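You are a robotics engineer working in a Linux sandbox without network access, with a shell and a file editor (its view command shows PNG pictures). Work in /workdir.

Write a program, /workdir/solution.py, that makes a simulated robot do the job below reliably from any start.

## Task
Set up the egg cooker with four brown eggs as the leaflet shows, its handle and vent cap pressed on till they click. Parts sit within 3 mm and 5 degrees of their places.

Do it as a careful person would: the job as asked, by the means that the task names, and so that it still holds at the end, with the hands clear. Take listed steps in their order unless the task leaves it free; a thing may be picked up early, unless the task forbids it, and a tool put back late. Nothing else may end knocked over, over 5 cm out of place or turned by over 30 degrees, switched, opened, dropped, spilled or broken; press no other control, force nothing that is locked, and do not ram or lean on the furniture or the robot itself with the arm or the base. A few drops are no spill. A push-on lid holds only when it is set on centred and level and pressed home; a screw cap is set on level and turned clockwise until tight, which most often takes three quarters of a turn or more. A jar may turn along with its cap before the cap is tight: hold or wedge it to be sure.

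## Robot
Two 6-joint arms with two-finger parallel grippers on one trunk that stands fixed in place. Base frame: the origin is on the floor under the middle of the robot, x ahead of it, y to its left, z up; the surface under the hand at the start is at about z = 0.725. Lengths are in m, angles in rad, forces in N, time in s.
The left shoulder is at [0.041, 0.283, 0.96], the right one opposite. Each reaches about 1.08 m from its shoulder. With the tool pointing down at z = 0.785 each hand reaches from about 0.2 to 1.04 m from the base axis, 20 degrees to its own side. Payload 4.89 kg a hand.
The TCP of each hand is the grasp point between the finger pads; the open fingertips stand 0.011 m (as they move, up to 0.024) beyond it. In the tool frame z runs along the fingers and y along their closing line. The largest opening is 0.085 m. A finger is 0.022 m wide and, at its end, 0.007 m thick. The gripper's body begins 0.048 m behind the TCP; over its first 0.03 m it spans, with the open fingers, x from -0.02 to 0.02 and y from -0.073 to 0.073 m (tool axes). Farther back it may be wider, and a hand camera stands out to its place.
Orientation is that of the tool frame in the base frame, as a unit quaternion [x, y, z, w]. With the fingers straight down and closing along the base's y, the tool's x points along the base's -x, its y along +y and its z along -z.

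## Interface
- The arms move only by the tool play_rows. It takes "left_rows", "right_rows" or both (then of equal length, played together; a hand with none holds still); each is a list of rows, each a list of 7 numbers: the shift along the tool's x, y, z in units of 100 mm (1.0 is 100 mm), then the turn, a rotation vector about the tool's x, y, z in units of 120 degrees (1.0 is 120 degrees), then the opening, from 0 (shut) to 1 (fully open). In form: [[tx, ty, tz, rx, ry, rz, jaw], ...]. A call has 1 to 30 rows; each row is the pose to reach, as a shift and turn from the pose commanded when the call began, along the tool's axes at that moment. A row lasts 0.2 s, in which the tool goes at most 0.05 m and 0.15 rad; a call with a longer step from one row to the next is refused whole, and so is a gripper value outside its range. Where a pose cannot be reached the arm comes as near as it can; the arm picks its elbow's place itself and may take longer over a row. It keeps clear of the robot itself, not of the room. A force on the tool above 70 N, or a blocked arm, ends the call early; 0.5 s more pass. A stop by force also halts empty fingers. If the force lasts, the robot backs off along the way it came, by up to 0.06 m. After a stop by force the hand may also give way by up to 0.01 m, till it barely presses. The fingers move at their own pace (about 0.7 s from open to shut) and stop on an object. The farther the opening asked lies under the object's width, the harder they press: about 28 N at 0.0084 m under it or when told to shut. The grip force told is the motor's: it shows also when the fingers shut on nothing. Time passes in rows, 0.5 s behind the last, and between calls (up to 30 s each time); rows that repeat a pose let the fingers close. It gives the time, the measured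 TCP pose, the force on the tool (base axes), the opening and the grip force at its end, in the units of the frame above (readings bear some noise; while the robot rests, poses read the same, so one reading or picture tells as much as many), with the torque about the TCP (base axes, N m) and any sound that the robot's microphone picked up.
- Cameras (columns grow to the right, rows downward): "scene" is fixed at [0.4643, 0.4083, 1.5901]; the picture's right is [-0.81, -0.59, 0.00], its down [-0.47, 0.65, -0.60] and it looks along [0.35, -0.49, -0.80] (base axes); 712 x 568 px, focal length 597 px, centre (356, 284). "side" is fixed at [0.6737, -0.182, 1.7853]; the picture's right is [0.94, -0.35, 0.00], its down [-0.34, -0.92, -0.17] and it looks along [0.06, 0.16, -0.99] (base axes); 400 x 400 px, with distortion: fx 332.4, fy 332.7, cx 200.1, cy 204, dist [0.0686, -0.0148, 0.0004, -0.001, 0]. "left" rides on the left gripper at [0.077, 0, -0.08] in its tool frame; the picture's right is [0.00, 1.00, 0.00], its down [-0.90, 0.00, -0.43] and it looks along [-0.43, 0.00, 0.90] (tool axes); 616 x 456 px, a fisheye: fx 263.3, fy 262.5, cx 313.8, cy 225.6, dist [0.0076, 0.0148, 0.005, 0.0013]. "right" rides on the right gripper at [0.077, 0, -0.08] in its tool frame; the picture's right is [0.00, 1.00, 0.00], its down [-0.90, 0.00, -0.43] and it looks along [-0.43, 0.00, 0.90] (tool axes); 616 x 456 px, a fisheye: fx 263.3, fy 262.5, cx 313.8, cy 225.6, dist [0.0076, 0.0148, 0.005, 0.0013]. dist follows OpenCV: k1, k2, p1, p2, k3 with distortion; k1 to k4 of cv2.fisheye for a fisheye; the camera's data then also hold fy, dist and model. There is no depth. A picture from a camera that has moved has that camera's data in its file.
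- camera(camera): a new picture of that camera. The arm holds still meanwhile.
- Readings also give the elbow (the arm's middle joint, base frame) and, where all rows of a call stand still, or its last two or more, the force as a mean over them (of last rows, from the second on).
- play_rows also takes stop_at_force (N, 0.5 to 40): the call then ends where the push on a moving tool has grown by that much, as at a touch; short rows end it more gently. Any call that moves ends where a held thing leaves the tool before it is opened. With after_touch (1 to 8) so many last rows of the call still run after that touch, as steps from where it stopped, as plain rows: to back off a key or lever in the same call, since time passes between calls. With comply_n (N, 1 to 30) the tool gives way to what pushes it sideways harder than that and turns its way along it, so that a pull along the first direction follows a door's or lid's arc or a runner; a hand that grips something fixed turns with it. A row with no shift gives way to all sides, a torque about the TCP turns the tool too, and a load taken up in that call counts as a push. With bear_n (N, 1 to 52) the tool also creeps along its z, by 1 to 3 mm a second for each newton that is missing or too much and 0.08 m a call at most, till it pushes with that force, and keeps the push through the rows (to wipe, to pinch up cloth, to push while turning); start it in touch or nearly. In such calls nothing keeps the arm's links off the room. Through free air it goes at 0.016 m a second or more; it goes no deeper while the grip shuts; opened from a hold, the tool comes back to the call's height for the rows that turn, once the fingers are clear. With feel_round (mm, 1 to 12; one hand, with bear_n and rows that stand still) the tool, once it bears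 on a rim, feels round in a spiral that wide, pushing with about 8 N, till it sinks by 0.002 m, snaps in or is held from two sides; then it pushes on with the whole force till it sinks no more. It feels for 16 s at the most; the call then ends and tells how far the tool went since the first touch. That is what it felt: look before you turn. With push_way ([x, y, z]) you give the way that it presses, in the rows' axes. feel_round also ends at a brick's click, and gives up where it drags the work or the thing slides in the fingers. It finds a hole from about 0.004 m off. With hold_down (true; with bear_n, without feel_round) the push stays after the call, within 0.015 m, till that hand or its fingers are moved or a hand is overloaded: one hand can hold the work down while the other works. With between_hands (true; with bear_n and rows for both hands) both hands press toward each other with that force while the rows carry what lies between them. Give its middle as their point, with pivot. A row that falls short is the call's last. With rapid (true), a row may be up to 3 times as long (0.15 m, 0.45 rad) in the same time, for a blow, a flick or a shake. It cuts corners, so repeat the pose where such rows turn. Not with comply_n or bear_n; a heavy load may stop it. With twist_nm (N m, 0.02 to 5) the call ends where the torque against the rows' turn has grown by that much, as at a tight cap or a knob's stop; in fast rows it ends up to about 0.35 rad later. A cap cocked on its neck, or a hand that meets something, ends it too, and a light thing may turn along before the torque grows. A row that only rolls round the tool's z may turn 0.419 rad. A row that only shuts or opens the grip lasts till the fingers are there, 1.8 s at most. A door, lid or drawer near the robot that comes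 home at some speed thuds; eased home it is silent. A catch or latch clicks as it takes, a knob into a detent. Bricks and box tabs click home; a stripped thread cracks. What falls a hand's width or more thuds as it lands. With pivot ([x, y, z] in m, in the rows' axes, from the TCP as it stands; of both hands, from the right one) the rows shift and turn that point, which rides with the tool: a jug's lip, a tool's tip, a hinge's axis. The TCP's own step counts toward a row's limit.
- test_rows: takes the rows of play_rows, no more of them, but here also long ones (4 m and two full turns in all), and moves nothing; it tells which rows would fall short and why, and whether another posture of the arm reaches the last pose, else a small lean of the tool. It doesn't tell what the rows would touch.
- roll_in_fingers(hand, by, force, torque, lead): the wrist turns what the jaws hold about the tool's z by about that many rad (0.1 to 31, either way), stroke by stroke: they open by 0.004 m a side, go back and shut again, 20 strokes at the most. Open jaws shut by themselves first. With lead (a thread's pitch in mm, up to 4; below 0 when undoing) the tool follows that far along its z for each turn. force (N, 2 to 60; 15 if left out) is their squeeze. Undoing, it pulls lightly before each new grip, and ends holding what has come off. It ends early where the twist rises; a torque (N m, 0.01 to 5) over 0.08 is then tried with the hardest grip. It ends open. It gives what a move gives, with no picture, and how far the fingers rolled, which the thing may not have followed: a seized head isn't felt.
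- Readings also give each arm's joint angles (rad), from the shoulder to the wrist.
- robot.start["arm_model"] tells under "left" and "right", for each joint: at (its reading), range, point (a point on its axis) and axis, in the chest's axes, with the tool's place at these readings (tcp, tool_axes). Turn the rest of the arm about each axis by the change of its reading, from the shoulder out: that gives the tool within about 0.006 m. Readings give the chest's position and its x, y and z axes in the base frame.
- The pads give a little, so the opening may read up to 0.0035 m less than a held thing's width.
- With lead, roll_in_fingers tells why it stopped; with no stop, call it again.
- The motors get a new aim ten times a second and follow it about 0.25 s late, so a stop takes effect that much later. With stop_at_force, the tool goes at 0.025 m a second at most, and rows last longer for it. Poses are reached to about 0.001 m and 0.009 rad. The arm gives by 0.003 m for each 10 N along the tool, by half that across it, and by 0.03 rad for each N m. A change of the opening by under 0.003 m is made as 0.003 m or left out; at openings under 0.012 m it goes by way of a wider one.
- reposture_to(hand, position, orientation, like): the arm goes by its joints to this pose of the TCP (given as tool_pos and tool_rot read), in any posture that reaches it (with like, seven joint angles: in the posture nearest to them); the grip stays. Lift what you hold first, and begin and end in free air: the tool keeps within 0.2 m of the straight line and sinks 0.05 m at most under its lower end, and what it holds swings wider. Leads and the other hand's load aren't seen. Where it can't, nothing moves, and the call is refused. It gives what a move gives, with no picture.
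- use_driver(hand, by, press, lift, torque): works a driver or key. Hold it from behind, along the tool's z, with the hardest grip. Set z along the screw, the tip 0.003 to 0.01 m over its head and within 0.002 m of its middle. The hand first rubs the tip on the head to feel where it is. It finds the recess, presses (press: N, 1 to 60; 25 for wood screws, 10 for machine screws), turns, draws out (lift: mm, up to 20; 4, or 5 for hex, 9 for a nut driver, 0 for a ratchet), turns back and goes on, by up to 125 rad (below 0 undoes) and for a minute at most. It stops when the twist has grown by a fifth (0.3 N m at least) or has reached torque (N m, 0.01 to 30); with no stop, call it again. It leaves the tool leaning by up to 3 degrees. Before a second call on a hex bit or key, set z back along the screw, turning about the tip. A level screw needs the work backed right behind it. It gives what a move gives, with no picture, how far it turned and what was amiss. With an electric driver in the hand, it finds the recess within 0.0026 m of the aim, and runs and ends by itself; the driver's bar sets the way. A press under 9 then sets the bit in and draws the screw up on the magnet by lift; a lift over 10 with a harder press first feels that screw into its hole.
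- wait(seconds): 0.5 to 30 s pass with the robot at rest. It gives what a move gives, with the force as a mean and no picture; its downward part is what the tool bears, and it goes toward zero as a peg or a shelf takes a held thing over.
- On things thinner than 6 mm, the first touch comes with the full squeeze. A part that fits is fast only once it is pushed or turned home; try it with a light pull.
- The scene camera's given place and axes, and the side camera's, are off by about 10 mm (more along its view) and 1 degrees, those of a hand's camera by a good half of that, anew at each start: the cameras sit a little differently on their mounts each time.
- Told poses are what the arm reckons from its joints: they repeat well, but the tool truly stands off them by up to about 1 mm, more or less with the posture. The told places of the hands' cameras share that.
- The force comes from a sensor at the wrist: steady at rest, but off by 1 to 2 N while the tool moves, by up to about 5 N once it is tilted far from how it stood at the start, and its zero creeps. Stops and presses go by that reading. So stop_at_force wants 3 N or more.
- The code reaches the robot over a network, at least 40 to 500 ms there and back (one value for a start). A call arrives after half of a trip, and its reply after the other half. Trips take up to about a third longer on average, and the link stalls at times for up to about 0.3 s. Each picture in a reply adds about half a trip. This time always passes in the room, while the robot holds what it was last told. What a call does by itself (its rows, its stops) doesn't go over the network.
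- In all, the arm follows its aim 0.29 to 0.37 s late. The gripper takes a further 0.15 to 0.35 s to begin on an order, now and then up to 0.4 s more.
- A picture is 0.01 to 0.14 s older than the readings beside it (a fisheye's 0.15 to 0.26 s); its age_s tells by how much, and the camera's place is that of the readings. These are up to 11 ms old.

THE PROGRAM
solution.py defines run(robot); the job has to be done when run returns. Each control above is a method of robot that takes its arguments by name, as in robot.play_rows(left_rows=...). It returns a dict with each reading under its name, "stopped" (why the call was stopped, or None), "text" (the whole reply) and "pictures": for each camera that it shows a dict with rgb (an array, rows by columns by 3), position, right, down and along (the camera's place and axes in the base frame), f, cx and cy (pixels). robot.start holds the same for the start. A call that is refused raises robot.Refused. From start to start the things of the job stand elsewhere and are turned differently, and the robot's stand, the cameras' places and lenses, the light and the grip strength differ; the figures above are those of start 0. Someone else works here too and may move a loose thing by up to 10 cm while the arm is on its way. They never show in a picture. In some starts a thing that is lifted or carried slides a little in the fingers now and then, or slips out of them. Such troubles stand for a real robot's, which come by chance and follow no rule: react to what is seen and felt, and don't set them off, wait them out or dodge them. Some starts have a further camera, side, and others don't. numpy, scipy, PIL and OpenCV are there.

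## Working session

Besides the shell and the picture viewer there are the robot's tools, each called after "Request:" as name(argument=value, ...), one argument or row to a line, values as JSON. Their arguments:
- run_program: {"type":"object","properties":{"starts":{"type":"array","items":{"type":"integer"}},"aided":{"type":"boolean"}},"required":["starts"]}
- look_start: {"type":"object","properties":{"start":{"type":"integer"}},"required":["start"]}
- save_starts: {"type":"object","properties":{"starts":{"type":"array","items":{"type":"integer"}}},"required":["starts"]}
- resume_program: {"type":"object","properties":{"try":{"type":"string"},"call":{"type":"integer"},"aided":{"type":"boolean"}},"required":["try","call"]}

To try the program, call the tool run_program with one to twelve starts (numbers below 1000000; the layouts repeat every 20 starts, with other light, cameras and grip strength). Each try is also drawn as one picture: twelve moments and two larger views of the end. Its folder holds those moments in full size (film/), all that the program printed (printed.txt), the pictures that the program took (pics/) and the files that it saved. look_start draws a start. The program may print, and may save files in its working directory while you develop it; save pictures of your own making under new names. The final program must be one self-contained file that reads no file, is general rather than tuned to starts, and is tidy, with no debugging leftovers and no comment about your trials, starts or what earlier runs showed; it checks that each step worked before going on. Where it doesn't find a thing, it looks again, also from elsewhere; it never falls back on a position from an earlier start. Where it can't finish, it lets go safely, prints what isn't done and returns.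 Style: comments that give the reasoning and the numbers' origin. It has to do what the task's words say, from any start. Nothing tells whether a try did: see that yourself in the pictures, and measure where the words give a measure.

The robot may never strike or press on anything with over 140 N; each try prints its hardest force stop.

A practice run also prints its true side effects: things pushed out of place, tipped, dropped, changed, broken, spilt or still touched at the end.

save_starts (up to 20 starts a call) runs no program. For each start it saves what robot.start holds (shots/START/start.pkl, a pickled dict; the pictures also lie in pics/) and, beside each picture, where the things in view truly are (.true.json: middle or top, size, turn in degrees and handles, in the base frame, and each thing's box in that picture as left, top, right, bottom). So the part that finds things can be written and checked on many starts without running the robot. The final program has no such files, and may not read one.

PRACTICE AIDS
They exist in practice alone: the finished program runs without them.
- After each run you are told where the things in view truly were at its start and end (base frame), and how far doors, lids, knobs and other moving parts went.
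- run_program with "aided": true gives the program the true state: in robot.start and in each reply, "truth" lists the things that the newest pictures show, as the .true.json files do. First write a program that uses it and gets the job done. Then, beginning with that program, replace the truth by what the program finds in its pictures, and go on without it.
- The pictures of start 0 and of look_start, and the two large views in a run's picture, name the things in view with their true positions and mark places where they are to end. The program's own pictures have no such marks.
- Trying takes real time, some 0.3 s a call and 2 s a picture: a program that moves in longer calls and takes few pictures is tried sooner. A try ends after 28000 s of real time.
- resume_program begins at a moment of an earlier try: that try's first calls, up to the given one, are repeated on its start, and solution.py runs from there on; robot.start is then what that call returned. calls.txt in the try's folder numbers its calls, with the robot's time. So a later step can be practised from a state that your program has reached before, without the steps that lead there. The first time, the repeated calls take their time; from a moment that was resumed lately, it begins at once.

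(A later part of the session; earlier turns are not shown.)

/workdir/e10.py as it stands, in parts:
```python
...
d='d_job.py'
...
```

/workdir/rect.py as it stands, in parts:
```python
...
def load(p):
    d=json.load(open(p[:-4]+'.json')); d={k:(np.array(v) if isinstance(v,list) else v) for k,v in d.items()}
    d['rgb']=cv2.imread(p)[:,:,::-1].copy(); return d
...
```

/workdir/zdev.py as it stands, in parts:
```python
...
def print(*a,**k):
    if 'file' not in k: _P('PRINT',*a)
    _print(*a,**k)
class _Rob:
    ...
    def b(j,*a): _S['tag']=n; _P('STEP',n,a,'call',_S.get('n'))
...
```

```bash
cd /workdir && cat > margins.py <<'E'
import glob,re,numpy as np,collections
good=collections.defaultdict(list); bad=collections.defaultdict(list)
for f in sorted(glob.glob('runs/0[23]*/trace.txt')):
    step=''; held=False; groups={}
    for l in open(f):
        m=re.search(r'STEP (\w+)',l)
        if m: step=m[1]; held=False
        if 'GRIPPED' in l: held=True
        m=re.search(r'fit (\w+) \[([\d, ]+)\] sup ([\d.]+) seen ([\d.]+).*err\[([^\]]+)\]',l)
        if not m: continue
        e=np.array(m[5].split(),float); key=(m[1],step,'held' if held else 'free',m[2])
        groups.setdefault(key,[]).append((float(m[3]),float(m[4]),np.hypot(*e[:2])))
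    for (n,st,h,ids),v in groups.items():
        s,seen,e=max(v)
        (good if e<5 else bad)[n,st,h].append((s,seen,f[5:-10],ids,round(e)))
for k in sorted(good):
    g=sorted(good[k]); s=np.array([x[0] for x in g]); b=sorted(bad.get(k,[]))
    print(k,len(g),'pct 0/1/5/50:',np.percentile(s,[0,1,5,50]).round(2),'seen min %.2f'%min(x[1] for x in g),'| bad',len(b),[x[0] for x in b[-4:]])
    print('     ',[(x[0],x[2],x[3]) for x in g[:4]])
E
python3 margins.py
```

```text
('base', 'put_cap', 'free') 98 pct 0/1/5/50: [0.6  0.63 0.67 0.75] seen min 0.30 | bad 0 []
      [(0.6, '030_start146', '93'), (0.63, '026_start16', '93'), (0.65, '025_start16', '94'), (0.67, '025_start15', '108')]
('base', 'put_cap', 'held') 249 pct 0/1/5/50: [0.38 0.41 0.48 0.77] seen min 0.50 | bad 0 []
      [(0.38, '022_start7', '136'), (0.4, '024_start9', '119'), (0.41, '027_start72', '92'), (0.41, '024_start10', '108')]
('base', 'put_egg', 'free') 140 pct 0/1/5/50: [0.8  0.82 0.85 0.97] seen min 1.00 | bad 0 []
      [(0.8, '031_start17', '275'), (0.82, '031_start17', '265'), (0.82, '032_start17', '123'), (0.83, '032_start17', '106')]
('base', 'put_egg', 'held') 3 pct 0/1/5/50: [0.81 0.81 0.82 0.89] seen min 1.00 | bad 0 []
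      [(0.81, '032_start17', '113'), (0.89, '031_start9', '94'), (0.89, '032_start9', '118')]
('base', 'put_handle', 'free') 55 pct 0/1/5/50: [0.95 0.96 0.98 1.  ] seen min 1.00 | bad 0 []
      [(0.95, '023_start7', '45'), (0.96, '023_start7', '52'), (0.97, '024_start7', '30'), (0.99, '031_start19', '45')]
('base', 'put_handle', 'held') 11 pct 0/1/5/50: [1. 1. 1. 1.] seen min 1.00 | bad 0 []
      [(1.0, '024_start11', '54'), (1.0, '024_start7', '50'), (1.0, '031_start11', '61'), (1.0, '031_start14', '141')]
('base', 'put_lid', 'held') 140 pct 0/1/5/50: [0.59 0.6  0.67 0.79] seen min 0.86 | bad 0 []
      [(0.59, '026_start16', '80'), (0.6, '025_start16', '81'), (0.61, '030_start116', '80'), (0.65, '020_start57', '82')]
('base', 'put_rack', 'free') 320 pct 0/1/5/50: [0.71 0.72 0.75 0.85] seen min 0.56 | bad 3 [0.12, 0.12, 0.15]
      [(0.71, '030_start114', '12'), (0.71, '032_start17', '7'), (0.72, '030_start138', '9'), (0.72, '020_start62', '7')]
('base', 'put_rack', 'held') 242 pct 0/1/5/50: [0.78 0.8  0.89 0.99] seen min 0.44 | bad 0 []
      [(0.78, '031_start9', '17'), (0.78, '031_start9', '16'), (0.8, '030_start126', '13'), (0.81, '026_start16', '12')]
('base', 'true_up_rack', 'free') 108 pct 0/1/5/50: [0.8  0.8  0.84 0.88] seen min 0.68 | bad 0 []
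      [(0.8, '020_start64', '81'), (0.8, '030_start114', '76'), (0.8, '030_start114', '77'), (0.81, '020_start64', '80')]
('cap', 'put_cap', 'free') 391 pct 0/1/5/50: [0.25 0.35 0.55 0.85] seen min 0.65 | bad 73 [0.56, 0.57, 0.59, 0.59]
      [(0.25, '025_start15', '94'), (0.28, '024_start9', '110'), (0.32, '025_start15', '105'), (0.33, '026_start11', '100')]
('cap', 'put_cap', 'held') 306 pct 0/1/5/50: [0.32 0.39 0.55 0.87] seen min 0.61 | bad 117 [0.84, 0.84, 0.86, 0.87]
      [(0.32, '021_start5', '112'), (0.35, '025_start15', '115'), (0.36, '025_start12', '99'), (0.39, '023_start5', '152')]
('egg', 'put_egg', 'free') 1318 pct 0/1/5/50: [0.69 0.81 0.88 0.95] seen min 0.76 | bad 52 [0.45, 0.46, 0.47, 0.56]
      [(0.69, '032_start9', '135, 136, 137'), (0.73, '030_start113', '44'), (0.74, '031_start9', '111, 112, 113'), (0.75, '030_start115', '91, 92, 93')]
('egg', 'put_egg', 'held') 1209 pct 0/1/5/50: [0.42 0.65 0.8  0.95] seen min 0.35 | bad 4 [0.37, 0.38, 0.43, 0.46]
      [(0.42, '032_start5', '86'), (0.48, '031_start5', '138'), (0.56, '032_start11', '134'), (0.58, '032_start17', '119')]
('handle', 'put_handle', 'free') 410 pct 0/1/5/50: [0.28 0.51 0.69 0.84] seen min 0.71 | bad 153 [0.53, 0.53, 0.54, 0.55]
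      [(0.28, '023_start7', '68'), (0.32, '023_start7', '47'), (0.37, '023_start10', '57'), (0.5, '032_start19', '48')]
('handle', 'put_handle', 'held') 286 pct 0/1/5/50: [0.46 0.59 0.66 0.81] seen min 0.52 | bad 89 [0.63, 0.64, 0.67, 0.75]
      [(0.46, '031_start17', '72'), (0.5, '032_start17', '50'), (0.56, '031_start17', '71'), (0.59, '024_start10', '32')]
('lid', 'put_lid', 'free') 372 pct 0/1/5/50: [0.38 0.46 0.57 0.76] seen min 0.82 | bad 23 [0.46, 0.46, 0.48, 0.49]
      [(0.38, '032_start17', '149'), (0.4, '032_start17', '162'), (0.4, '022_start8', '134'), (0.41, '030_start112', '86')]
('lid', 'put_lid', 'held') 210 pct 0/1/5/50: [0.58 0.61 0.65 0.76] seen min 0.73 | bad 0 []
      [(0.58, '025_start17', '87'), (0.58, '031_start17', '289'), (0.61, '025_start17', '89'), (0.62, '031_start17', '291')]
('rack', 'put_rack', 'free') 6 pct 0/1/5/50: [0.41 0.41 0.42 0.45] seen min 0.98 | bad 14 [0.34, 0.35, 0.36, 0.36]
      [(0.41, '022_start6', '24, 25'), (0.44, '022_start8', '54, 55'), (0.45, '022_start7', '26, 27'), (0.45, '022_start8', '37, 38')]
```

```bash
cd /workdir && cat > margins2.py <<'E'
import glob,re,numpy as np,collections
rows=[]
for f in sorted(glob.glob('runs/0[23]*/trace.txt')):
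    step=''; held=False; z=0
    for l in open(f):
        m=re.search(r'STEP (\w+)',l)
        if m: step=m[1]; held=False
        if 'GRIPPED' in l: held=True
        m=re.search(r'look #\d+ call \d+ \w+ \[([^\]]+)\]',l)
        if m: z=float(m[1].split()[2])
        m=re.search(r'fit base \[([\d, ]+)\] sup ([\d.]+) seen ([\d.]+).*err\[([^\]]+)\]',l)
        if m and step in('put_cap','put_lid') and float(m[2])<0.66:
            e=np.array(m[4].split(),float); print(f[5:-10],step,held,m[1],'z',z,'sup',m[2],'seen',m[3],'err',e[:2])
E
python3 margins2.py; echo; python3 - <<'E'
import glob,re,numpy as np
for f in sorted(glob.glob('/workdir/runs/0[23]*/trace.txt')):
    groups={}
    for l in open(f):
        m=re.search(r'fit lid \[([\d, ]+)\] sup ([\d.]+) seen ([\d.]+).*err\[([^\]]+)\] ttilt (\S+)',l)
        if m: groups.setdefault(m[1],[]).append((float(m[2]),m[4],m[5]))
    for k,v in groups.items():
        s,e,t=max(v)
        if np.hypot(*np.array(e.split(),float)[:2])>=5 and s>0.36: print(f[14:-10],k,s,e,t)
E
```

```text
020_start57 put_lid True 82 z 908.7 sup 0.65 seen 0.87 err [-0.6  0.1]
020_start61 put_cap True 116 z 948.9 sup 0.60 seen 0.67 err [0.5 0.1]
020_start61 put_cap True 117 z 917.0 sup 0.58 seen 0.71 err [0.8 0.3]
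020_start61 put_cap True 119 z 952.2 sup 0.62 seen 0.70 err [ 0.7 -0. ]
020_start61 put_cap True 120 z 920.2 sup 0.56 seen 0.75 err [0.4 0.1]
020_start61 put_cap True 128 z 951.6 sup 0.62 seen 0.70 err [ 0.7 -0. ]
020_start61 put_cap True 129 z 920.7 sup 0.58 seen 0.75 err [0.4 0.2]
020_start61 put_cap True 142 z 951.5 sup 0.64 seen 0.70 err [ 0.6 -0.1]
020_start61 put_cap True 143 z 920.3 sup 0.55 seen 0.75 err [0.6 0.1]
020_start61 put_cap True 156 z 947.4 sup 0.59 seen 0.67 err [0.6 0.1]
020_start61 put_cap True 157 z 920.4 sup 0.62 seen 0.70 err [ 0.7 -0.1]
020_start61 put_cap True 159 z 949.9 sup 0.58 seen 0.63 err [0.3 0.2]
020_start61 put_cap True 160 z 917.8 sup 0.59 seen 0.66 err [0.4 0.2]
020_start61 put_cap True 169 z 915.2 sup 0.63 seen 0.77 err [ 0.3 -0. ]
020_start61 put_cap True 182 z 946.1 sup 0.62 seen 0.75 err [0.1 0. ]
020_start61 put_cap True 183 z 916.4 sup 0.60 seen 0.80 err [ 0.5 -0. ]
020_start61 put_cap True 196 z 948.6 sup 0.57 seen 0.67 err [ 0.3 -0.1]
020_start61 put_cap True 197 z 917.1 sup 0.58 seen 0.77 err [0.4 0.1]
020_start61 put_cap True 199 z 950.3 sup 0.57 seen 0.72 err [ 0.6 -0. ]
020_start61 put_cap True 200 z 917.8 sup 0.55 seen 0.76 err [0.5 0.1]
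020_start65 put_cap True 103 z 948.4 sup 0.58 seen 0.65 err [ 0.2 -0.1]
020_start65 put_cap True 104 z 916.0 sup 0.58 seen 0.69 err [0.3 0.3]
020_start65 put_cap True 106 z 951.7 sup 0.57 seen 0.63 err [0.3 0.4]
020_start65 put_cap True 107 z 920.0 sup 0.56 seen 0.68 err [0.4 0.2]
020_start65 put_cap True 115 z 951.6 sup 0.58 seen 0.64 err [0.2 0.1]
020_start65 put_cap True 116 z 919.9 sup 0.56 seen 0.69 err [0.4 0.3]
020_start65 put_cap True 129 z 951.6 sup 0.58 seen 0.64 err [-0.1  0.3]
020_start65 put_cap True 130 z 919.4 sup 0.54 seen 0.68 err [0.3 0.4]
020_start65 put_cap True 142 z 947.9 sup 0.58 seen 0.63 err [-0.2  0.2]
020_start65 put_cap True 143 z 920.1 sup 0.58 seen 0.69 err [0.3 0.2]
020_start65 put_cap True 145 z 951.6 sup 0.61 seen 0.67 err [0.4 0.3]
020_start65 put_cap True 146 z 920.5 sup 0.57 seen 0.71 err [0.6 0.2]
020_start65 put_cap True 160 z 948.5 sup 0.58 seen 0.64 err [0.1 0.1]
020_start65 put_cap True 161 z 916.8 sup 0.56 seen 0.68 err [0.3 0.1]
021_start5 put_cap True 120 z 947.9 sup 0.59 seen 0.66 err [ 0.9 -0.2]
021_start5 put_cap True 121 z 916.7 sup 0.57 seen 0.71 err [ 0.8 -0.3]
022_start6 put_cap True 131 z 948.6 sup 0.50 seen 0.60 err [1.  1.2]
022_start6 put_cap True 132 z 917.3 sup 0.53 seen 0.65 err [1.6 1. ]
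022_start7 put_cap True 135 z 960.3 sup 0.42 seen 0.55 err [-0.8 -0.9]
022_start7 put_cap True 136 z 915.2 sup 0.38 seen 0.62 err [-0.4 -0.5]
023_start5 put_cap True 160 z 947.6 sup 0.58 seen 0.65 err [1.2 0.1]
023_start5 put_cap True 161 z 916.9 sup 0.56 seen 0.70 err [1.1 0.1]
024_start10 put_cap True 107 z 951.1 sup 0.44 seen 0.97 err [-2.3  0.6]
024_start10 put_cap True 108 z 918.4 sup 0.41 seen 1.00 err [-1.7  0.8]
024_start11 put_cap True 143 z 949.5 sup 0.56 seen 0.71 err [-0.1 -0.2]
024_start11 put_cap True 144 z 916.8 sup 0.48 seen 0.76 err [-0.2 -0.3]
024_start9 put_cap True 118 z 960.1 sup 0.49 seen 0.50 err [ 0.5 -0.9]
024_start9 put_cap True 119 z 914.2 sup 0.40 seen 0.58 err [-0.  -0.5]
025_start12 put_cap True 107 z 948.4 sup 0.61 seen 0.65 err [-0.4 -0.7]
025_start12 put_cap True 108 z 915.5 sup 0.60 seen 0.71 err [ 0.1 -0.7]
025_start13 put_cap True 118 z 947.9 sup 0.45 seen 0.64 err [ 0.6 -2.2]
025_start13 put_cap True 119 z 917.2 sup 0.46 seen 0.69 err [ 0.6 -1.8]
025_start15 put_cap True 123 z 948.0 sup 0.54 seen 0.66 err [ 0.8 -0.3]
025_start15 put_cap True 124 z 915.5 sup 0.50 seen 0.71 err [ 0.6 -0.2]
025_start15 put_cap True 126 z 948.3 sup 0.52 seen 0.66 err [ 1.2 -0.2]
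025_start15 put_cap True 127 z 916.4 sup 0.50 seen 0.71 err [ 0.7 -0.2]
025_start16 put_lid True 81 z 910.8 sup 0.60 seen 0.87 err [0.4 1.4]
025_start16 put_cap False 94 z 885.0 sup 0.65 seen 1.00 err [0.6 1.5]
025_start17 put_cap True 116 z 947.7 sup 0.55 seen 0.66 err [ 0.2 -0.3]
025_start17 put_cap True 117 z 916.2 sup 0.48 seen 0.71 err [0.3 0.2]
025_start17 put_cap True 119 z 948.1 sup 0.51 seen 0.66 err [0.3 0.2]
025_start17 put_cap True 120 z 916.9 sup 0.48 seen 0.71 err [-0.3  0.5]
025_start17 put_cap True 122 z 953.4 sup 0.65 seen 1.00 err [ 0.1 -0.5]
025_start7 put_cap True 100 z 949.3 sup 0.60 seen 0.66 err [-0.3 -1.2]
025_start7 put_cap True 101 z 916.7 sup 0.55 seen 0.71 err [ 0.3 -1. ]
026_start11 put_cap True 108 z 963.9 sup 0.54 seen 1.00 err [0.8 0.2]
026_start11 put_cap True 109 z 920.4 sup 0.43 seen 1.00 err [-1.3  0.4]
026_start16 put_lid True 80 z 909.8 sup 0.59 seen 0.88 err [0.5 1.7]
026_start16 put_cap False 93 z 885.4 sup 0.63 seen 1.00 err [0.7 1.7]
026_start18 put_cap True 109 z 948.9 sup 0.57 seen 0.65 err [ 0.6 -1.2]
026_start18 put_cap True 110 z 916.8 sup 0.54 seen 0.70 err [ 0.9 -0.8]
026_start22 put_cap True 120 z 948.8 sup 0.63 seen 0.70 err [ 1.3 -0.1]
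026_start22 put_cap True 121 z 916.5 sup 0.55 seen 0.75 err [ 1. -0.]
027_start72 put_cap True 92 z 945.1 sup 0.41 seen 0.51 err [0.1 0.6]
027_start72 put_cap True 93 z 914.1 sup 0.42 seen 0.57 err [0.4 0.6]
030_start114 put_cap True 98 z 953.5 sup 0.65 seen 1.00 err [-0.5 -0.9]
030_start115 put_cap True 117 z 953.5 sup 0.65 seen 1.00 err [0.3 0.2]
030_start116 put_lid True 80 z 909.9 sup 0.61 seen 0.87 err [-0.2 -0.5]
030_start146 put_cap False 93 z 885.5 sup 0.60 seen 1.00 err [-0. -0.]
030_start146 put_cap True 98 z 948.0 sup 0.52 seen 0.67 err [0.1 0.8]
030_start146 put_cap True 99 z 917.0 sup 0.49 seen 0.72 err [0.2 0.6]
030_start146 put_cap True 101 z 952.8 sup 0.65 seen 1.00 err [ 0.1 -0.1]

021_start4 95 0.49 0.1 11.4 -23.3 23
021_start4 99 0.44 4.1 6.8 -26.4 23
021_start4 105 0.48 -0.0 11.9 -22.8 23
021_start4 109 0.46 4.6 4.5 -27.2 23
021_start4 111 0.44 -15.9 42.9 -30.3 23
021_start6 103 0.45 5.8 4.0 -23.0 23
021_start6 107 0.45 8.8 8.0 -19.9 23
022_start4 99 0.45 -13.8 38.4 -27.7 24
022_start6 104 0.46 3.9 5.1 -22.6 25
022_start8 143 0.4 30.6 25.5 -27.9 23
022_start8 145 0.45 5.4 6.1 -25.2 23
027_start73 85 0.4 -194.0 489.1 -2.8 0
027_start74 78 0.37 73.7 9.0 0.1 0
032_start17 154 0.4 -4.9 7.6 14.3 0
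032_start17 159 0.37 -91.4 502.8 12.9 0
```

```bash
cd /workdir && sed -n 165,310p src/a_view.py; cat > margins3.py <<'E'
import glob,re,numpy as np,collections,pickle
N={'egg':'brown egg','base':'egg cooker base','handle':'rack handle','cap':'steam vent cap','lid':'dome lid','rack':'egg rack'}
D=collections.defaultdict(list)
for f in sorted(glob.glob('runs/0[123]*/trace.txt')):
    if f<'runs/016': continue
    try: L=pickle.load(open(f.replace('trace.txt','log.pkl'),'rb'))
    except Exception: continue
    step=''; held=False; groups={}; first=set(); att=0
    for l in open(f):
        m=re.search(r'STEP (\w+) \((.*)\)',l)
        if m: step=m[1]; held=False; att=int(m[2].strip(',').split(',')[-1]); stepk=m[2]
        if 'GRIPPED' in l: held=True
        if att: continue
        m=re.search(r'scan (\w+) (\d+) (.*)',l)
        if m and L[int(m[2])]['truth']:
            T=[t for t in L[int(m[2])]['truth'] if t['name']==N[m[1]] and t['tilt']<5]
            H=[(float(a),float(b),float(c)) for a,b,c in re.findall(r'\[(\S+) (\S+)\](-?[\d.]+)',m[3])]
            ok=[h[2] for h in H if any(np.hypot(h[0]-t['centre'][0]*1e3,h[1]-t['centre'][1]*1e3)<(25 if m[1] in('rack','base') else 8) for t in T)]
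            if ok and len(H)>2 and (m[1],stepk,step) not in first: first.add((m[1],stepk,step)); D['scan',m[1],step].append((max(ok),f[5:-10],m[2]))
        m=re.search(r'dots (\d+) (\d+) .*err',l)
        if m: D['dots',step,held].append((int(m[2]),f[5:-10],m[1]))
        m=re.search(r'dots (\d+) None',l)
        if m: D['dots',step,held].append((0,f[5:-10],m[1]))
        m=re.search(r'fit (\w+) \[([\d, ]+)\] sup ([\d.]+) seen ([\d.]+).*err\[([^\]]+)\] ttilt (\S+)',l)
        if m and float(m[6])<10:
            e=np.array(m[5].split(),float)
            groups.setdefault((m[1],step,held,m[2]),[]).append((float(m[3]),np.hypot(*e[:2])))
    for (n,st,h,ids),v in groups.items():
        s,e=max(v)
        if e<4: D['fit',n,st,h].append((s,f[5:-10],ids))
for k in sorted(D,key=str):
    g=sorted(D[k]); s=np.array([x[0] for x in g]); print(k,len(g),np.percentile(s,[0,1,5,50]).round(2),g[:4])
E
python3 margins3.py
```

```text
        return hidden

    def sees(self, points):
        return self.in_frame(self.project(points)) & ~self.behind_gripper(points)

    def clear_map(self, every):
        """1 at every so-manieth pixel that shows the room rather than the gripper or the black border."""
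        pic = self.picture
        v, u = np.mgrid[:self.log.shape[0]:every, :self.log.shape[1]:every]
        x, y = (u - pic['cx']) / pic['f'], (v - pic['cy']) / pic['fy']
        angle = np.hypot(x, y)  # near enough for a mask: the distortion is under 3 %
        rays = np.stack([x * np.sinc(angle / np.pi), y * np.sinc(angle / np.pi), np.cos(angle)], -1)
        return cv2.erode(self.sees(self.camera(rays)).astype(np.float32), np.ones((3, 3)))


# ---------------------------------------------------------------- dots

# The rack's plate has four rows of dark steam holes, the cap's top a ring of twelve; measured in pictures.
DOT_HEIGHT = 4.3 * MM
DOTS = np.array([r * MM * heading(k * np.pi / 2) + DOT_HEIGHT * UP for k in range(4) for r in (20, 44, 54, 64)])
VENT_RING, VENT_HEIGHT = 7 * MM, 24.4 * MM


def greenness(log):
    return log[..., 1] - 0.8 * log[..., 0] - 0.2 * log[..., 2]


def dark_spots(view, plane, half, radius, on_green):
    """Round dark spots of that radius within a square of a plane, as complex numbers in that plane."""
    pitch = radius / 4.4
    ticks = np.arange(-half, half, pitch)
    grid = plane(np.stack([*np.meshgrid(ticks, ticks), np.zeros((len(ticks),) * 2)], -1))
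    flat = sample(view.log, view.project(grid))
    green = np.ascontiguousarray(flat[..., 1])
    # Difference of Gaussians matched to the spots' radius of 4.4 cells.
    dark = cv2.GaussianBlur(green, (0, 0), 4.5) - cv2.GaussianBlur(green, (0, 0), 2.5)
    peaks = (dark == ndimage.maximum_filter(dark, 9)) & (dark > 0.035)
    if on_green:
        peaks &= cv2.GaussianBlur(greenness(flat), (0, 0), 7) > 0.03  # the rack reads 0.1 to 0.25, wood about -0.15
    peaks[:2] = peaks[-2:] = peaks[:, :2] = peaks[:, -2:] = False
    spots = []
    for row, column in zip(*np.nonzero(peaks)):
        d = dark[row - 2:row + 3:2, column - 2:column + 3:2].astype(float)
        mixed = (d[0, 0] + d[2, 2] - d[0, 2] - d[2, 0]) / 4
        curve = np.array([[d[1, 0] + d[1, 2] - 2 * d[1, 1], mixed], [mixed, d[0, 1] + d[2, 1] - 2 * d[1, 1]]])
        sharp, blunt = np.linalg.eigvalsh(curve)
        if blunt < sharp / 2.2 < 0 and view.sees(grid[row, column]):
            dx, dy = -np.linalg.solve(curve, [d[1, 2] - d[1, 0], d[2, 1] - d[0, 1]]) * pitch
            spots.append(complex(ticks[column] + dx, ticks[row] + dy))
    return np.array(spots)


def match_dots(view, guess, reach, least):
    """Finds the rack's dots with its middle within reach of guess.

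    Gives the rack's rough pose, the matched model dots and their pixels, or None if under `least` match.
    """
    plane = Pose(guess.at(DOT_HEIGHT), guess.R)
    spots = dark_spots(view, plane, reach + 0.075, 2.2 * MM, on_green=True)
    if len(spots) < least:
        return None
    model = DOTS[:, 0] + 1j * DOTS[:, 1]
    # Trial placings spot = a * dot + b: the guess itself, and any two spots taken as neighbours in a row.
    trials = [(1 + 0j, 0j)]
    for s in spots:
        for t in spots:
            for inner, outer in ((44, 64), (44, 54), (54, 64), (20, 44)):
                a = (t - s) / ((outer - inner) * MM)
                if 0.86 < abs(a) < 1.16:
                    a *= 1j ** -round(np.angle(a) / (np.pi / 2))
                    trials.append((a, s - (t - s) * inner / (outer - inner)))
    best = None
    for a, b in trials:
        for tolerance in (4 * MM, 3 * MM, 2 * MM):
            distance = np.abs((a * model + b)[:, None] - spots)
            hit = distance.min(1) < tolerance
            found = spots[distance.argmin(1)[hit]]
            if hit.sum() < 3:
                break
            a, b = np.polyfit(model[hit], found, 1)
        else:
            score = hit.sum() - np.abs(a * model[hit] + b - found).mean() / MM
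            if hit.sum() >= least and abs(b) < reach and 0.86 < abs(a) < 1.16 and (best is None or score > best[0]):
                best = score, a, b, hit, found
    if best is None:
        return None
    _, a, b, hit, found = best
    pixels = view.project(plane(np.stack([found.real, found.imag, 0 * found.real], -1)))
    return guess @ Pose([b.real, b.imag, 0], turn(UP * np.angle(a))), DOTS[hit], pixels


def match_vents(view, guess):
    """Like match_dots, for the ring of twelve vents on the cap's top; guess has to be good to about 2 mm."""
    plane = Pose(guess.at(VENT_HEIGHT), guess.R)
    spots = dark_spots(view, plane, 2 * VENT_RING, 0.9 * MM, on_green=False)  # in bright light the top comes out white
    middle = 0j
    for tolerance in (3 * MM, 1.2 * MM):
        spots = spots[np.abs(np.abs(spots - middle) - VENT_RING) < tolerance]
        if len(spots) < 8:
            return None
        terms = np.c_[2 * spots.real, 2 * spots.imag, np.ones(len(spots))]  # of a circle's equation
        middle = complex(*np.linalg.lstsq(terms, np.abs(spots) ** 2, rcond=None)[0][:2])
    phase = np.angle(np.sum((spots - middle) ** 12)) / 12
    angles = np.round((np.angle(spots - middle) - phase) / (np.pi / 6)) * np.pi / 6 + phase
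    vents = np.array([VENT_RING * heading(angle) + VENT_HEIGHT * UP for angle in angles])
    pixels = view.project(plane(np.stack([spots.real, spots.imag, 0 * spots.real], -1)))
    return guess @ Pose([middle.real, middle.imag, 0]), vents, pixels


def fit_dots(view, match, spread):
    """A part's pose from matched dots; spread holds the prior's six deviations (shifts, then turns)."""
    if match is None:
        return None
    rough, dots, pixels = match
    pivot = rough.at(dots[0, 2])

    def misfit(x):
        pose = rough.moved(x * spread, pivot)
        return np.r_[(view.project(pose(dots)) - pixels).ravel() / 0.25, x]  # 0.25 px: noise of a dot's middle

    x = least_squares(misfit, np.zeros(6), loss='soft_l1').x
    return rough.moved(x * spread, pivot) if np.median(np.abs(misfit(x)[:-6])) < 3 else None


def calibrate(views, mount, rack):
    """The camera's true mount, from views of the resting rack that were taken with different turns of the hand.

    Turning the hand about its axis doesn't tell the camera's height; that follows from the rack's known height.
    Gives the mount and the rack's pose, or None if the views don't agree (as when the rack was moved meanwhile).
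    """
    matches = [match_dots(view, rack, 0.04, 8) for view in views]
    if any(match is None for match in matches):
        return None
    spread = np.r_[[6 * MM] * 3, [0.7 * DEG] * 3, 0.05, 0.05, 0.2 * MM, 0.1 * DEG, 0.1 * DEG, 0.3]

    def unpack(x):
        return mount.moved((x * spread)[:6], mount.p), rack.moved((x * spread)[6:], rack.p)

    def misfit(x):
        trial_mount, trial_rack = unpack(x)
        errors = [view.project(trial_rack(dots), view.tool @ trial_mount) - pixels
                  for view, (_, dots, pixels) in zip(views, matches)]
        return np.r_[np.concatenate(errors).ravel() / 0.3, x]

    x = least_squares(misfit, np.zeros(12), loss='soft_l1').x
    return unpack(x) if np.percentile(np.abs(misfit(x)[:-12]), 80) < 4 else None
('dots', 'put_cap', False) 477 [ 0.   0.  10.8 12. ] [(0, '016_start38', '101'), (0, '016_start38', '105'), (0, '016_start38', '90'), (0, '016_start38', '94')]
('dots', 'put_cap', True) 286 [ 0.  0.  0. 12.] [(0, '020_start57', '89'), (0, '020_start57', '89'), (0, '020_start57', '90'), (0, '020_start57', '90')]
('dots', 'put_egg', False) 256 [ 0.    2.75  7.   12.  ] [(0, '031_start5', '162'), (0, '032_start14', '109'), (0, '032_start5', '98'), (5, '030_start115', '91')]
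('dots', 'put_egg', True) 1457 [ 0.  0.  0. 10.] [(0, '019_start44', '59'), (0, '019_start44', '70'), (0, '019_start45', '60'), (0, '019_start45', '71')]
('dots', 'put_handle', False) 38 [10. 10. 10. 12.] [(10, '016_start34', '29'), (10, '016_start35', '28'), (10, '016_start36', '27'), (10, '016_start38', '29')]
('dots', 'put_handle', True) 127 [ 0. 10. 11. 13.] [(0, '019_start48', '53'), (10, '020_start61', '28'), (10, '025_start7', '27'), (11, '020_start58', '27')]
('dots', 'put_rack', False) 242 [ 6.    6.41  9.   11.  ] [(6, '016_start42', '13'), (6, '016_start42', '14'), (6, '016_start42', '15'), (7, '016_start33', '11')]
('dots', 'put_rack', True) 296 [ 7.  7.  8. 10.] [(7, '017_start2', '13'), (7, '017_start2', '14'), (7, '017_start2', '15'), (7, '018_start2', '13')]
('dots', 'true_up_rack', False) 123 [0.  1.1 5.1 9. ] [(0, '016_start40', '78'), (0, '019_start45', '77'), (5, '016_start36', '73'), (5, '018_start1', '182')]
('fit', 'base', 'put_cap', False) 30 [0.66 0.67 0.69 0.81] [(0.66, '016_start39', '97'), (0.68, '016_start35', '91'), (0.71, '016_start37', '95'), (0.71, '020_start61', '90')]
('fit', 'base', 'put_cap', True) 129 [0.41 0.48 0.67 0.83] [(0.41, '027_start72', '92'), (0.42, '027_start72', '93'), (0.65, '030_start114', '98'), (0.65, '030_start115', '117')]
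('fit', 'base', 'put_egg', False) 108 [0.8  0.82 0.87 1.  ] [(0.8, '031_start17', '275'), (0.82, '031_start17', '265'), (0.82, '032_start17', '123'), (0.83, '032_start17', '106')]
('fit', 'base', 'put_egg', True) 1 [0.81 0.81 0.81 0.81] [(0.81, '032_start17', '113')]
('fit', 'base', 'put_handle', False) 14 [0.98 0.98 0.99 1.  ] [(0.98, '016_start42', '29'), (0.99, '016_start32', '27'), (0.99, '016_start33', '28'), (0.99, '016_start35', '28')]
('fit', 'base', 'put_lid', False) 22 [0.67 0.67 0.67 0.82] [(0.67, '016_start36', '80'), (0.67, '016_start40', '89'), (0.71, '016_start34', '111'), (0.73, '016_start41', '86')]
('fit', 'base', 'put_lid', True) 130 [0.59 0.6  0.66 0.79] [(0.59, '026_start16', '80'), (0.6, '025_start16', '81'), (0.61, '030_start116', '80'), (0.65, '018_start1', '189')]
('fit', 'base', 'put_rack', False) 391 [0.71 0.72 0.75 0.85] [(0.71, '018_start2', '9'), (0.71, '030_start114', '12'), (0.71, '032_start17', '7'), (0.72, '018_start2', '10')]
('fit', 'base', 'put_rack', True) 224 [0.78 0.8  0.89 0.99] [(0.78, '031_start9', '16'), (0.78, '031_start9', '17'), (0.8, '030_start126', '13'), (0.81, '026_start16', '12')]
('fit', 'base', 'true_up_rack', False) 123 [0.8  0.8  0.85 0.88] [(0.8, '020_start64', '81'), (0.8, '030_start114', '76'), (0.8, '030_start114', '77'), (0.81, '020_start64', '80')]
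('fit', 'cap', 'put_cap', False) 357 [0.53 0.67 0.78 0.87] [(0.53, '031_start17', '294'), (0.62, '022_start4', '110'), (0.66, '016_start39', '95'), (0.66, '025_start17', '92')]
('fit', 'cap', 'put_cap', True) 172 [0.72 0.73 0.77 0.92] [(0.72, '027_start70', '95'), (0.72, '029_start111', '104'), (0.73, '032_start11', '161'), (0.74, '030_start113', '92')]
('fit', 'egg', 'put_egg', False) 1326 [0.67 0.79 0.87 0.95] [(0.67, '016_start34', '47'), (0.69, '032_start9', '135, 136, 137'), (0.73, '030_start113', '44'), (0.74, '031_start9', '111, 112, 113')]
('fit', 'egg', 'put_egg', True) 1146 [0.56 0.69 0.8  0.95] [(0.56, '032_start11', '134'), (0.58, '032_start17', '119'), (0.59, '031_start17', '271'), (0.63, '021_start5', '73')]
('fit', 'handle', 'put_handle', False) 428 [0.67 0.72 0.77 0.84] [(0.67, '032_start17', '24'), (0.69, '016_start37', '23'), (0.69, '032_start17', '23'), (0.71, '016_start40', '23')]
('fit', 'handle', 'put_handle', True) 192 [0.64 0.67 0.72 0.83] [(0.64, '020_start66', '30'), (0.66, '026_start11', '34'), (0.67, '025_start7', '28'), (0.68, '027_start70', '26')]
('fit', 'lid', 'put_lid', False) 418 [0.4  0.55 0.57 0.75] [(0.4, '032_start17', '162'), (0.41, '030_start112', '86'), (0.55, '030_start112', '78, 79'), (0.55, '032_start17', '131')]
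('fit', 'lid', 'put_lid', True) 195 [0.58 0.61 0.66 0.76] [(0.58, '025_start17', '87'), (0.58, '031_start17', '289'), (0.61, '025_start17', '89'), (0.62, '031_start17', '291')]
('scan', 'base', 'put_rack') 98 [0.53 0.53 0.55 0.68] [(0.53, '016_start33', '7'), (0.53, '025_start17', '7'), (0.53, '030_start138', '7'), (0.54, '031_start17', '7')]
('scan', 'cap', 'put_cap') 85 [0.64 0.66 0.71 0.76] [(0.64, '016_start42', '84'), (0.66, '020_start61', '85'), (0.68, '030_start138', '83'), (0.7, '020_start64', '101')]
('scan', 'egg', 'put_egg') 309 [0.6  0.7  0.78 0.81] [(0.6, '032_start9', '88'), (0.67, '026_start23', '78'), (0.68, '030_start120', '63'), (0.7, '025_start16', '62')]
('scan', 'handle', 'put_handle') 98 [0.31 0.37 0.45 0.7 ] [(0.31, '016_start42', '21'), (0.37, '017_start2', '21'), (0.43, '016_start38', '21'), (0.44, '017_start1', '21')]
('scan', 'lid', 'put_lid') 88 [0.24 0.25 0.28 0.44] [(0.24, '027_start73', '82'), (0.25, '030_start113', '74'), (0.27, '030_start120', '75'), (0.28, '016_start40', '79')]
```

```bash
cd /workdir && cat > margins4.py <<'E'
import glob,re,numpy as np,collections,pickle
D=collections.defaultdict(list)
for f in sorted(glob.glob('runs/0[123]*/trace.txt')):
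    if f<'runs/019': continue
    step=''; held=False; att=0; z=0; k='';nl=0
    for l in open(f):
        m=re.search(r'STEP (\w+) \((.*)\)',l)
        if m: step=m[1]; held=False; a=m[2].strip(',').split(','); att=int(a[-1]); k=a[0] if len(a)>1 else ''; nl=0
        if 'GRIPPED' in l or 'HOLD' in l: held=True
        if 'fallen over' in l: att=1
        m=re.search(r'look #\d+ call \d+ \w+ \[([^\]]+)\] yaw (\S+)',l)
        if m: z=float(m[1].split()[2]); yaw=m[2]
        if att: continue
        m=re.search(r'dots (\d+) (\d+|None) (\S+)',l)
        if m and step!='put_cap':
            nl+=held
            D[step,k,nl].append((0 if m[2]=='None' or m[3]=='None' else int(m[2]),f[5:-10],m[1],z))
for k in sorted(D,key=str):
    g=sorted(D[k]); s=np.array([x[0] for x in g])
    if len(g)>20: print(k,len(g),np.bincount(s)[:12],g[:3])
E
python3 margins4.py
```

```text
('put_egg', '0', 0) 127 [ 0  0  0  0  0  0  3  4  6  6 14 18] [(6, '031_start9', '105', 893.2), (6, '032_start11', '141', 892.7), (6, '032_start9', '129', 893.1)]
('put_egg', '0', 1) 84 [0 0 0 0 0 0 0 0 0 0 0 0] [(12, '019_start48', '63', 906.2), (14, '019_start52', '34', 906.3), (14, '020_start60', '35', 908.5)]
('put_egg', '0', 2) 84 [0 0 0 0 0 0 0 0 0 0 0 1] [(11, '019_start48', '64', 837.6), (14, '019_start46', '37', 837.2), (14, '019_start49', '36', 839.6)]
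('put_egg', '0', 3) 84 [0 0 0 0 0 0 0 0 0 0 0 3] [(11, '019_start52', '37', 893.1), (11, '026_start11', '45', 893.0), (11, '027_start72', '36', 892.9)]
('put_egg', '0', 4) 84 [ 0  0  0  0  0  0  0  0  0  0  0 14] [(11, '019_start45', '41', 893.1), (11, '019_start52', '38', 893.5), (11, '020_start59', '44', 892.9)]
('put_egg', '0', 5) 84 [ 0  0  0  0  0  0  5  4 15 12  8 22] [(6, '019_start44', '41', 893.1), (6, '019_start49', '40', 893.4), (6, '020_start64', '45', 892.5)]
('put_egg', '1', 0) 21 [1 0 0 0 0 3 1 0 4 7 1 4] [(0, '032_start14', '109', 892.7), (5, '030_start115', '91', 892.8), (5, '031_start9', '108', 893.3)]
('put_egg', '1', 1) 82 [0 0 0 0 0 0 0 0 0 0 1 0] [(10, '019_start48', '74', 908.1), (13, '020_start60', '46', 906.6), (14, '019_start46', '47', 907.5)]
('put_egg', '1', 2) 82 [0 0 0 0 0 0 0 0 0 0 0 0] [(13, '019_start48', '75', 838.9), (13, '019_start55', '48', 839.6), (14, '019_start46', '48', 841.2)]
('put_egg', '1', 3) 82 [ 0  0  0  0  0  0  0  0  1  5 18 26] [(8, '019_start52', '48', 893.0), (9, '019_start44', '50', 892.5), (9, '019_start48', '77', 893.1)]
('put_egg', '1', 4) 82 [0 0 0 0 0 0 0 0 0 1 1 2] [(9, '019_start53', '50', 893.2), (10, '019_start48', '78', 893.5), (11, '024_start11', '82', 892.7)]
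('put_egg', '1', 5) 82 [ 0  0  0  0  0  1 15 16 13 17 17  3] [(5, '020_start66', '56', 892.7), (6, '019_start44', '52', 893.4), (6, '019_start47', '54', 893.2)]
('put_egg', '2', 1) 84 [ 0  0  0  0  0  0 19 36 29] [(6, '019_start44', '58', 906.9), (6, '019_start48', '85', 906.6), (6, '019_start52', '56', 908.4)]
('put_egg', '2', 2) 84 [72  0  0  0  0  5  7] [(0, '019_start44', '59', 838.1), (0, '019_start45', '60', 838.7), (0, '019_start46', '59', 838.9)]
('put_egg', '2', 3) 84 [ 1  0  0  0  0  1  0  1 15 33 23 10] [(0, '020_start62', '60', 892.6), (5, '026_start22', '60', 893.2), (7, '031_start5', '116', 893.0)]
('put_egg', '2', 4) 84 [ 1  0  0  0  0  0  8 17 15 17 18  8] [(0, '020_start57', '61', 893.4), (6, '019_start50', '63', 893.3), (6, '020_start59', '66', 892.8)]
('put_egg', '2', 5) 84 [ 0  0  0  0  0  0  0  0  1  3 10 27] [(8, '032_start9', '145', 893.1), (9, '019_start44', '63', 892.5), (9, '025_start13', '61', 893.0)]
('put_egg', '3', 1) 75 [ 0  0  0  0  0  0 10 56  9] [(6, '020_start57', '68', 906.2), (6, '020_start60', '68', 906.4), (6, '022_start4', '76', 905.7)]
('put_egg', '3', 2) 75 [68  0  0  0  0  0  7] [(0, '019_start44', '70', 838.9), (0, '019_start45', '71', 841.1), (0, '019_start46', '70', 839.2)]
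('put_egg', '3', 3) 75 [ 5  0  0  0  0  4  0  7 22 27  9  1] [(0, '019_start50', '73', 893.1), (0, '019_start53', '71', 893.5), (0, '020_start60', '71', 892.8)]
('put_egg', '3', 4) 75 [ 1  0  0  0  0 13  5 13 14 10 19] [(0, '019_start49', '72', 893.0), (5, '019_start44', '73', 892.8), (5, '019_start47', '75', 892.9)]
('put_egg', '3', 5) 75 [ 1  0  0  0  0  1  0  2 14 25  8 23] [(0, '020_start62', '73', 892.9), (5, '020_start61', '74', 892.9), (7, '019_start46', '74', 892.7)]
('put_handle', '', 1) 69 [0 0 0 0 0 0 0 0 0 0 0 0] [(12, '027_start68', '25', 918.4), (13, '019_start44', '26', 918.2), (13, '019_start46', '26', 918.2)]
('put_handle', '', 2) 69 [ 0  0  0  0  0  0  0  0  0  0  2 10] [(10, '020_start61', '28', 877.1), (10, '025_start7', '27', 878.0), (11, '019_start44', '27', 878.1)]
('put_rack', '', 0) 182 [ 0  0  0  0  0  0  0  0  1 43 28 21] [(8, '019_start52', '10', 763.6), (9, '019_start44', '12', 764.1), (9, '019_start48', '12', 764.2)]
('put_rack', '', 1) 80 [ 0  0  0  0  0  0  0  0  6 38 31  5] [(8, '019_start48', '13', 837.5), (8, '019_start52', '11', 837.7), (8, '019_start53', '12', 837.3)]
('put_rack', '', 2) 80 [ 0  0  0  0  0  0  0  0  6 44 25  5] [(8, '019_start48', '14', 826.5), (8, '019_start52', '12', 824.4), (8, '020_start61', '14', 823.3)]
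('put_rack', '', 3) 80 [ 0  0  0  0  0  0  0  3  4 44 23  6] [(7, '019_start48', '15', 809.8), (7, '023_start9', '14', 806.7), (7, '024_start9', '14', 806.1)]
('put_rack', '', 4) 80 [0 0 0 0 0 0 0 0 0 0 0 0] [(13, '019_start48', '16', 894.8), (14, '019_start52', '14', 895.1), (14, '019_start53', '15', 895.0)]
('true_up_rack', '', 0) 119 [ 1  0  0  0  0  4  5  5 24 36 29  9] [(0, '019_start45', '77', 868.1), (5, '019_start44', '75', 895.3), (5, '020_start58', '88', 894.9)]
```

```bash
cd /workdir && cat > margins5.py <<'E'
import glob,re,numpy as np,collections,pickle
D=collections.defaultdict(list)
for f in sorted(glob.glob('runs/0[123]*/trace.txt')):
    if f<'runs/019': continue
    step=''; att=0; looks=[]; last=''
    for l in open(f):
        m=re.search(r'STEP (\w+) \((.*)\)',l)
        if m: step=m[1]; a=m[2].strip(',').split(','); att=int(a[-1]); looks=[]
        if 'fallen over' in l: att=1
        m=re.search(r'look #(\d+) call \d+ \w+ \[([^\]]+)\] yaw (\S+)',l)
        if m: z=float(m[2].split()[2]); looks.append(m[1])
        if att or step!='put_cap': continue
        if 'fit cap' in l: last=l
        m=re.search(r'dots (\d+) (\d+|None) (\S+)',l)
        if m:
            e=re.search(r'err\[([^\]]+)\] ttilt (\S+)',last)
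            if e and np.hypot(*np.array(e[1].split(),float)[:2])<5 and float(e[2])<10:
                D[int(round(z/15)*15)].append((0 if m[2]=='None' or m[3]=='None' else int(m[2]),f[5:-10],m[1],z))
for k in sorted(D):
    g=sorted(D[k]); s=np.array([x[0] for x in g])
    print(k,len(g),np.bincount(s)[:15],g[:5])
E
python3 margins5.py; grep -h "calib" runs/0[23]*/trace.txt | grep -c None;  grep -h "button" runs/0[23]*/trace.txt | grep -c "button None"; grep -h "button" runs/0[23]*/trace.txt | wc -l; grep -H "button None" runs/0[23]*/trace.txt | cut -c1-100 | head
```

```text
765 65 [ 1  0  0  0  0  0  0  0  0  0  0  1 63] [(0, '020_start57', '88', 766.6), (11, '020_start56', '106', 765.6), (12, '020_start51', '87', 765.9), (12, '020_start58', '101', 766.3), (12, '020_start59', '92', 766.3)]
795 22 [ 0  0  0  0  0  0  0  0  0  0  0  0 22] [(12, '020_start51', '86', 801.6), (12, '020_start56', '105', 801.7), (12, '020_start58', '100', 801.6), (12, '020_start59', '91', 802.1), (12, '020_start64', '104', 801.9)]
810 244 [  3   0   0   0   0   0   0   0   0   0   0   0 241] [(0, '020_start61', '87', 816.5), (0, '020_start61', '87', 816.5), (0, '020_start61', '87', 816.5), (12, '020_start51', '85', 816.1), (12, '020_start51', '85', 816.1)]
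915 74 [ 4  0  0  0  0  0  0  0  0  0  0  0 70] [(0, '020_start57', '91', 913.6), (0, '020_start57', '91', 913.6), (0, '020_start60', '92', 914.1), (0, '020_start60', '92', 914.1), (12, '020_start51', '90', 915.2)]
930 155 [  6   0   0   0   0   0   0   0   2   0   0   0 147] [(0, '020_start57', '89', 932.3), (0, '020_start57', '89', 932.3), (0, '020_start57', '90', 927.5), (0, '020_start57', '90', 927.5), (0, '020_start60', '91', 926.8)]
960 40 [ 0  0  0  0  0  0  0  0  0  0  0  0 40] [(12, '020_start51', '91', 953.4), (12, '020_start56', '110', 953.4), (12, '020_start57', '92', 952.8), (12, '020_start58', '105', 952.6), (12, '020_start59', '96', 953.3)]
0
0
155
```

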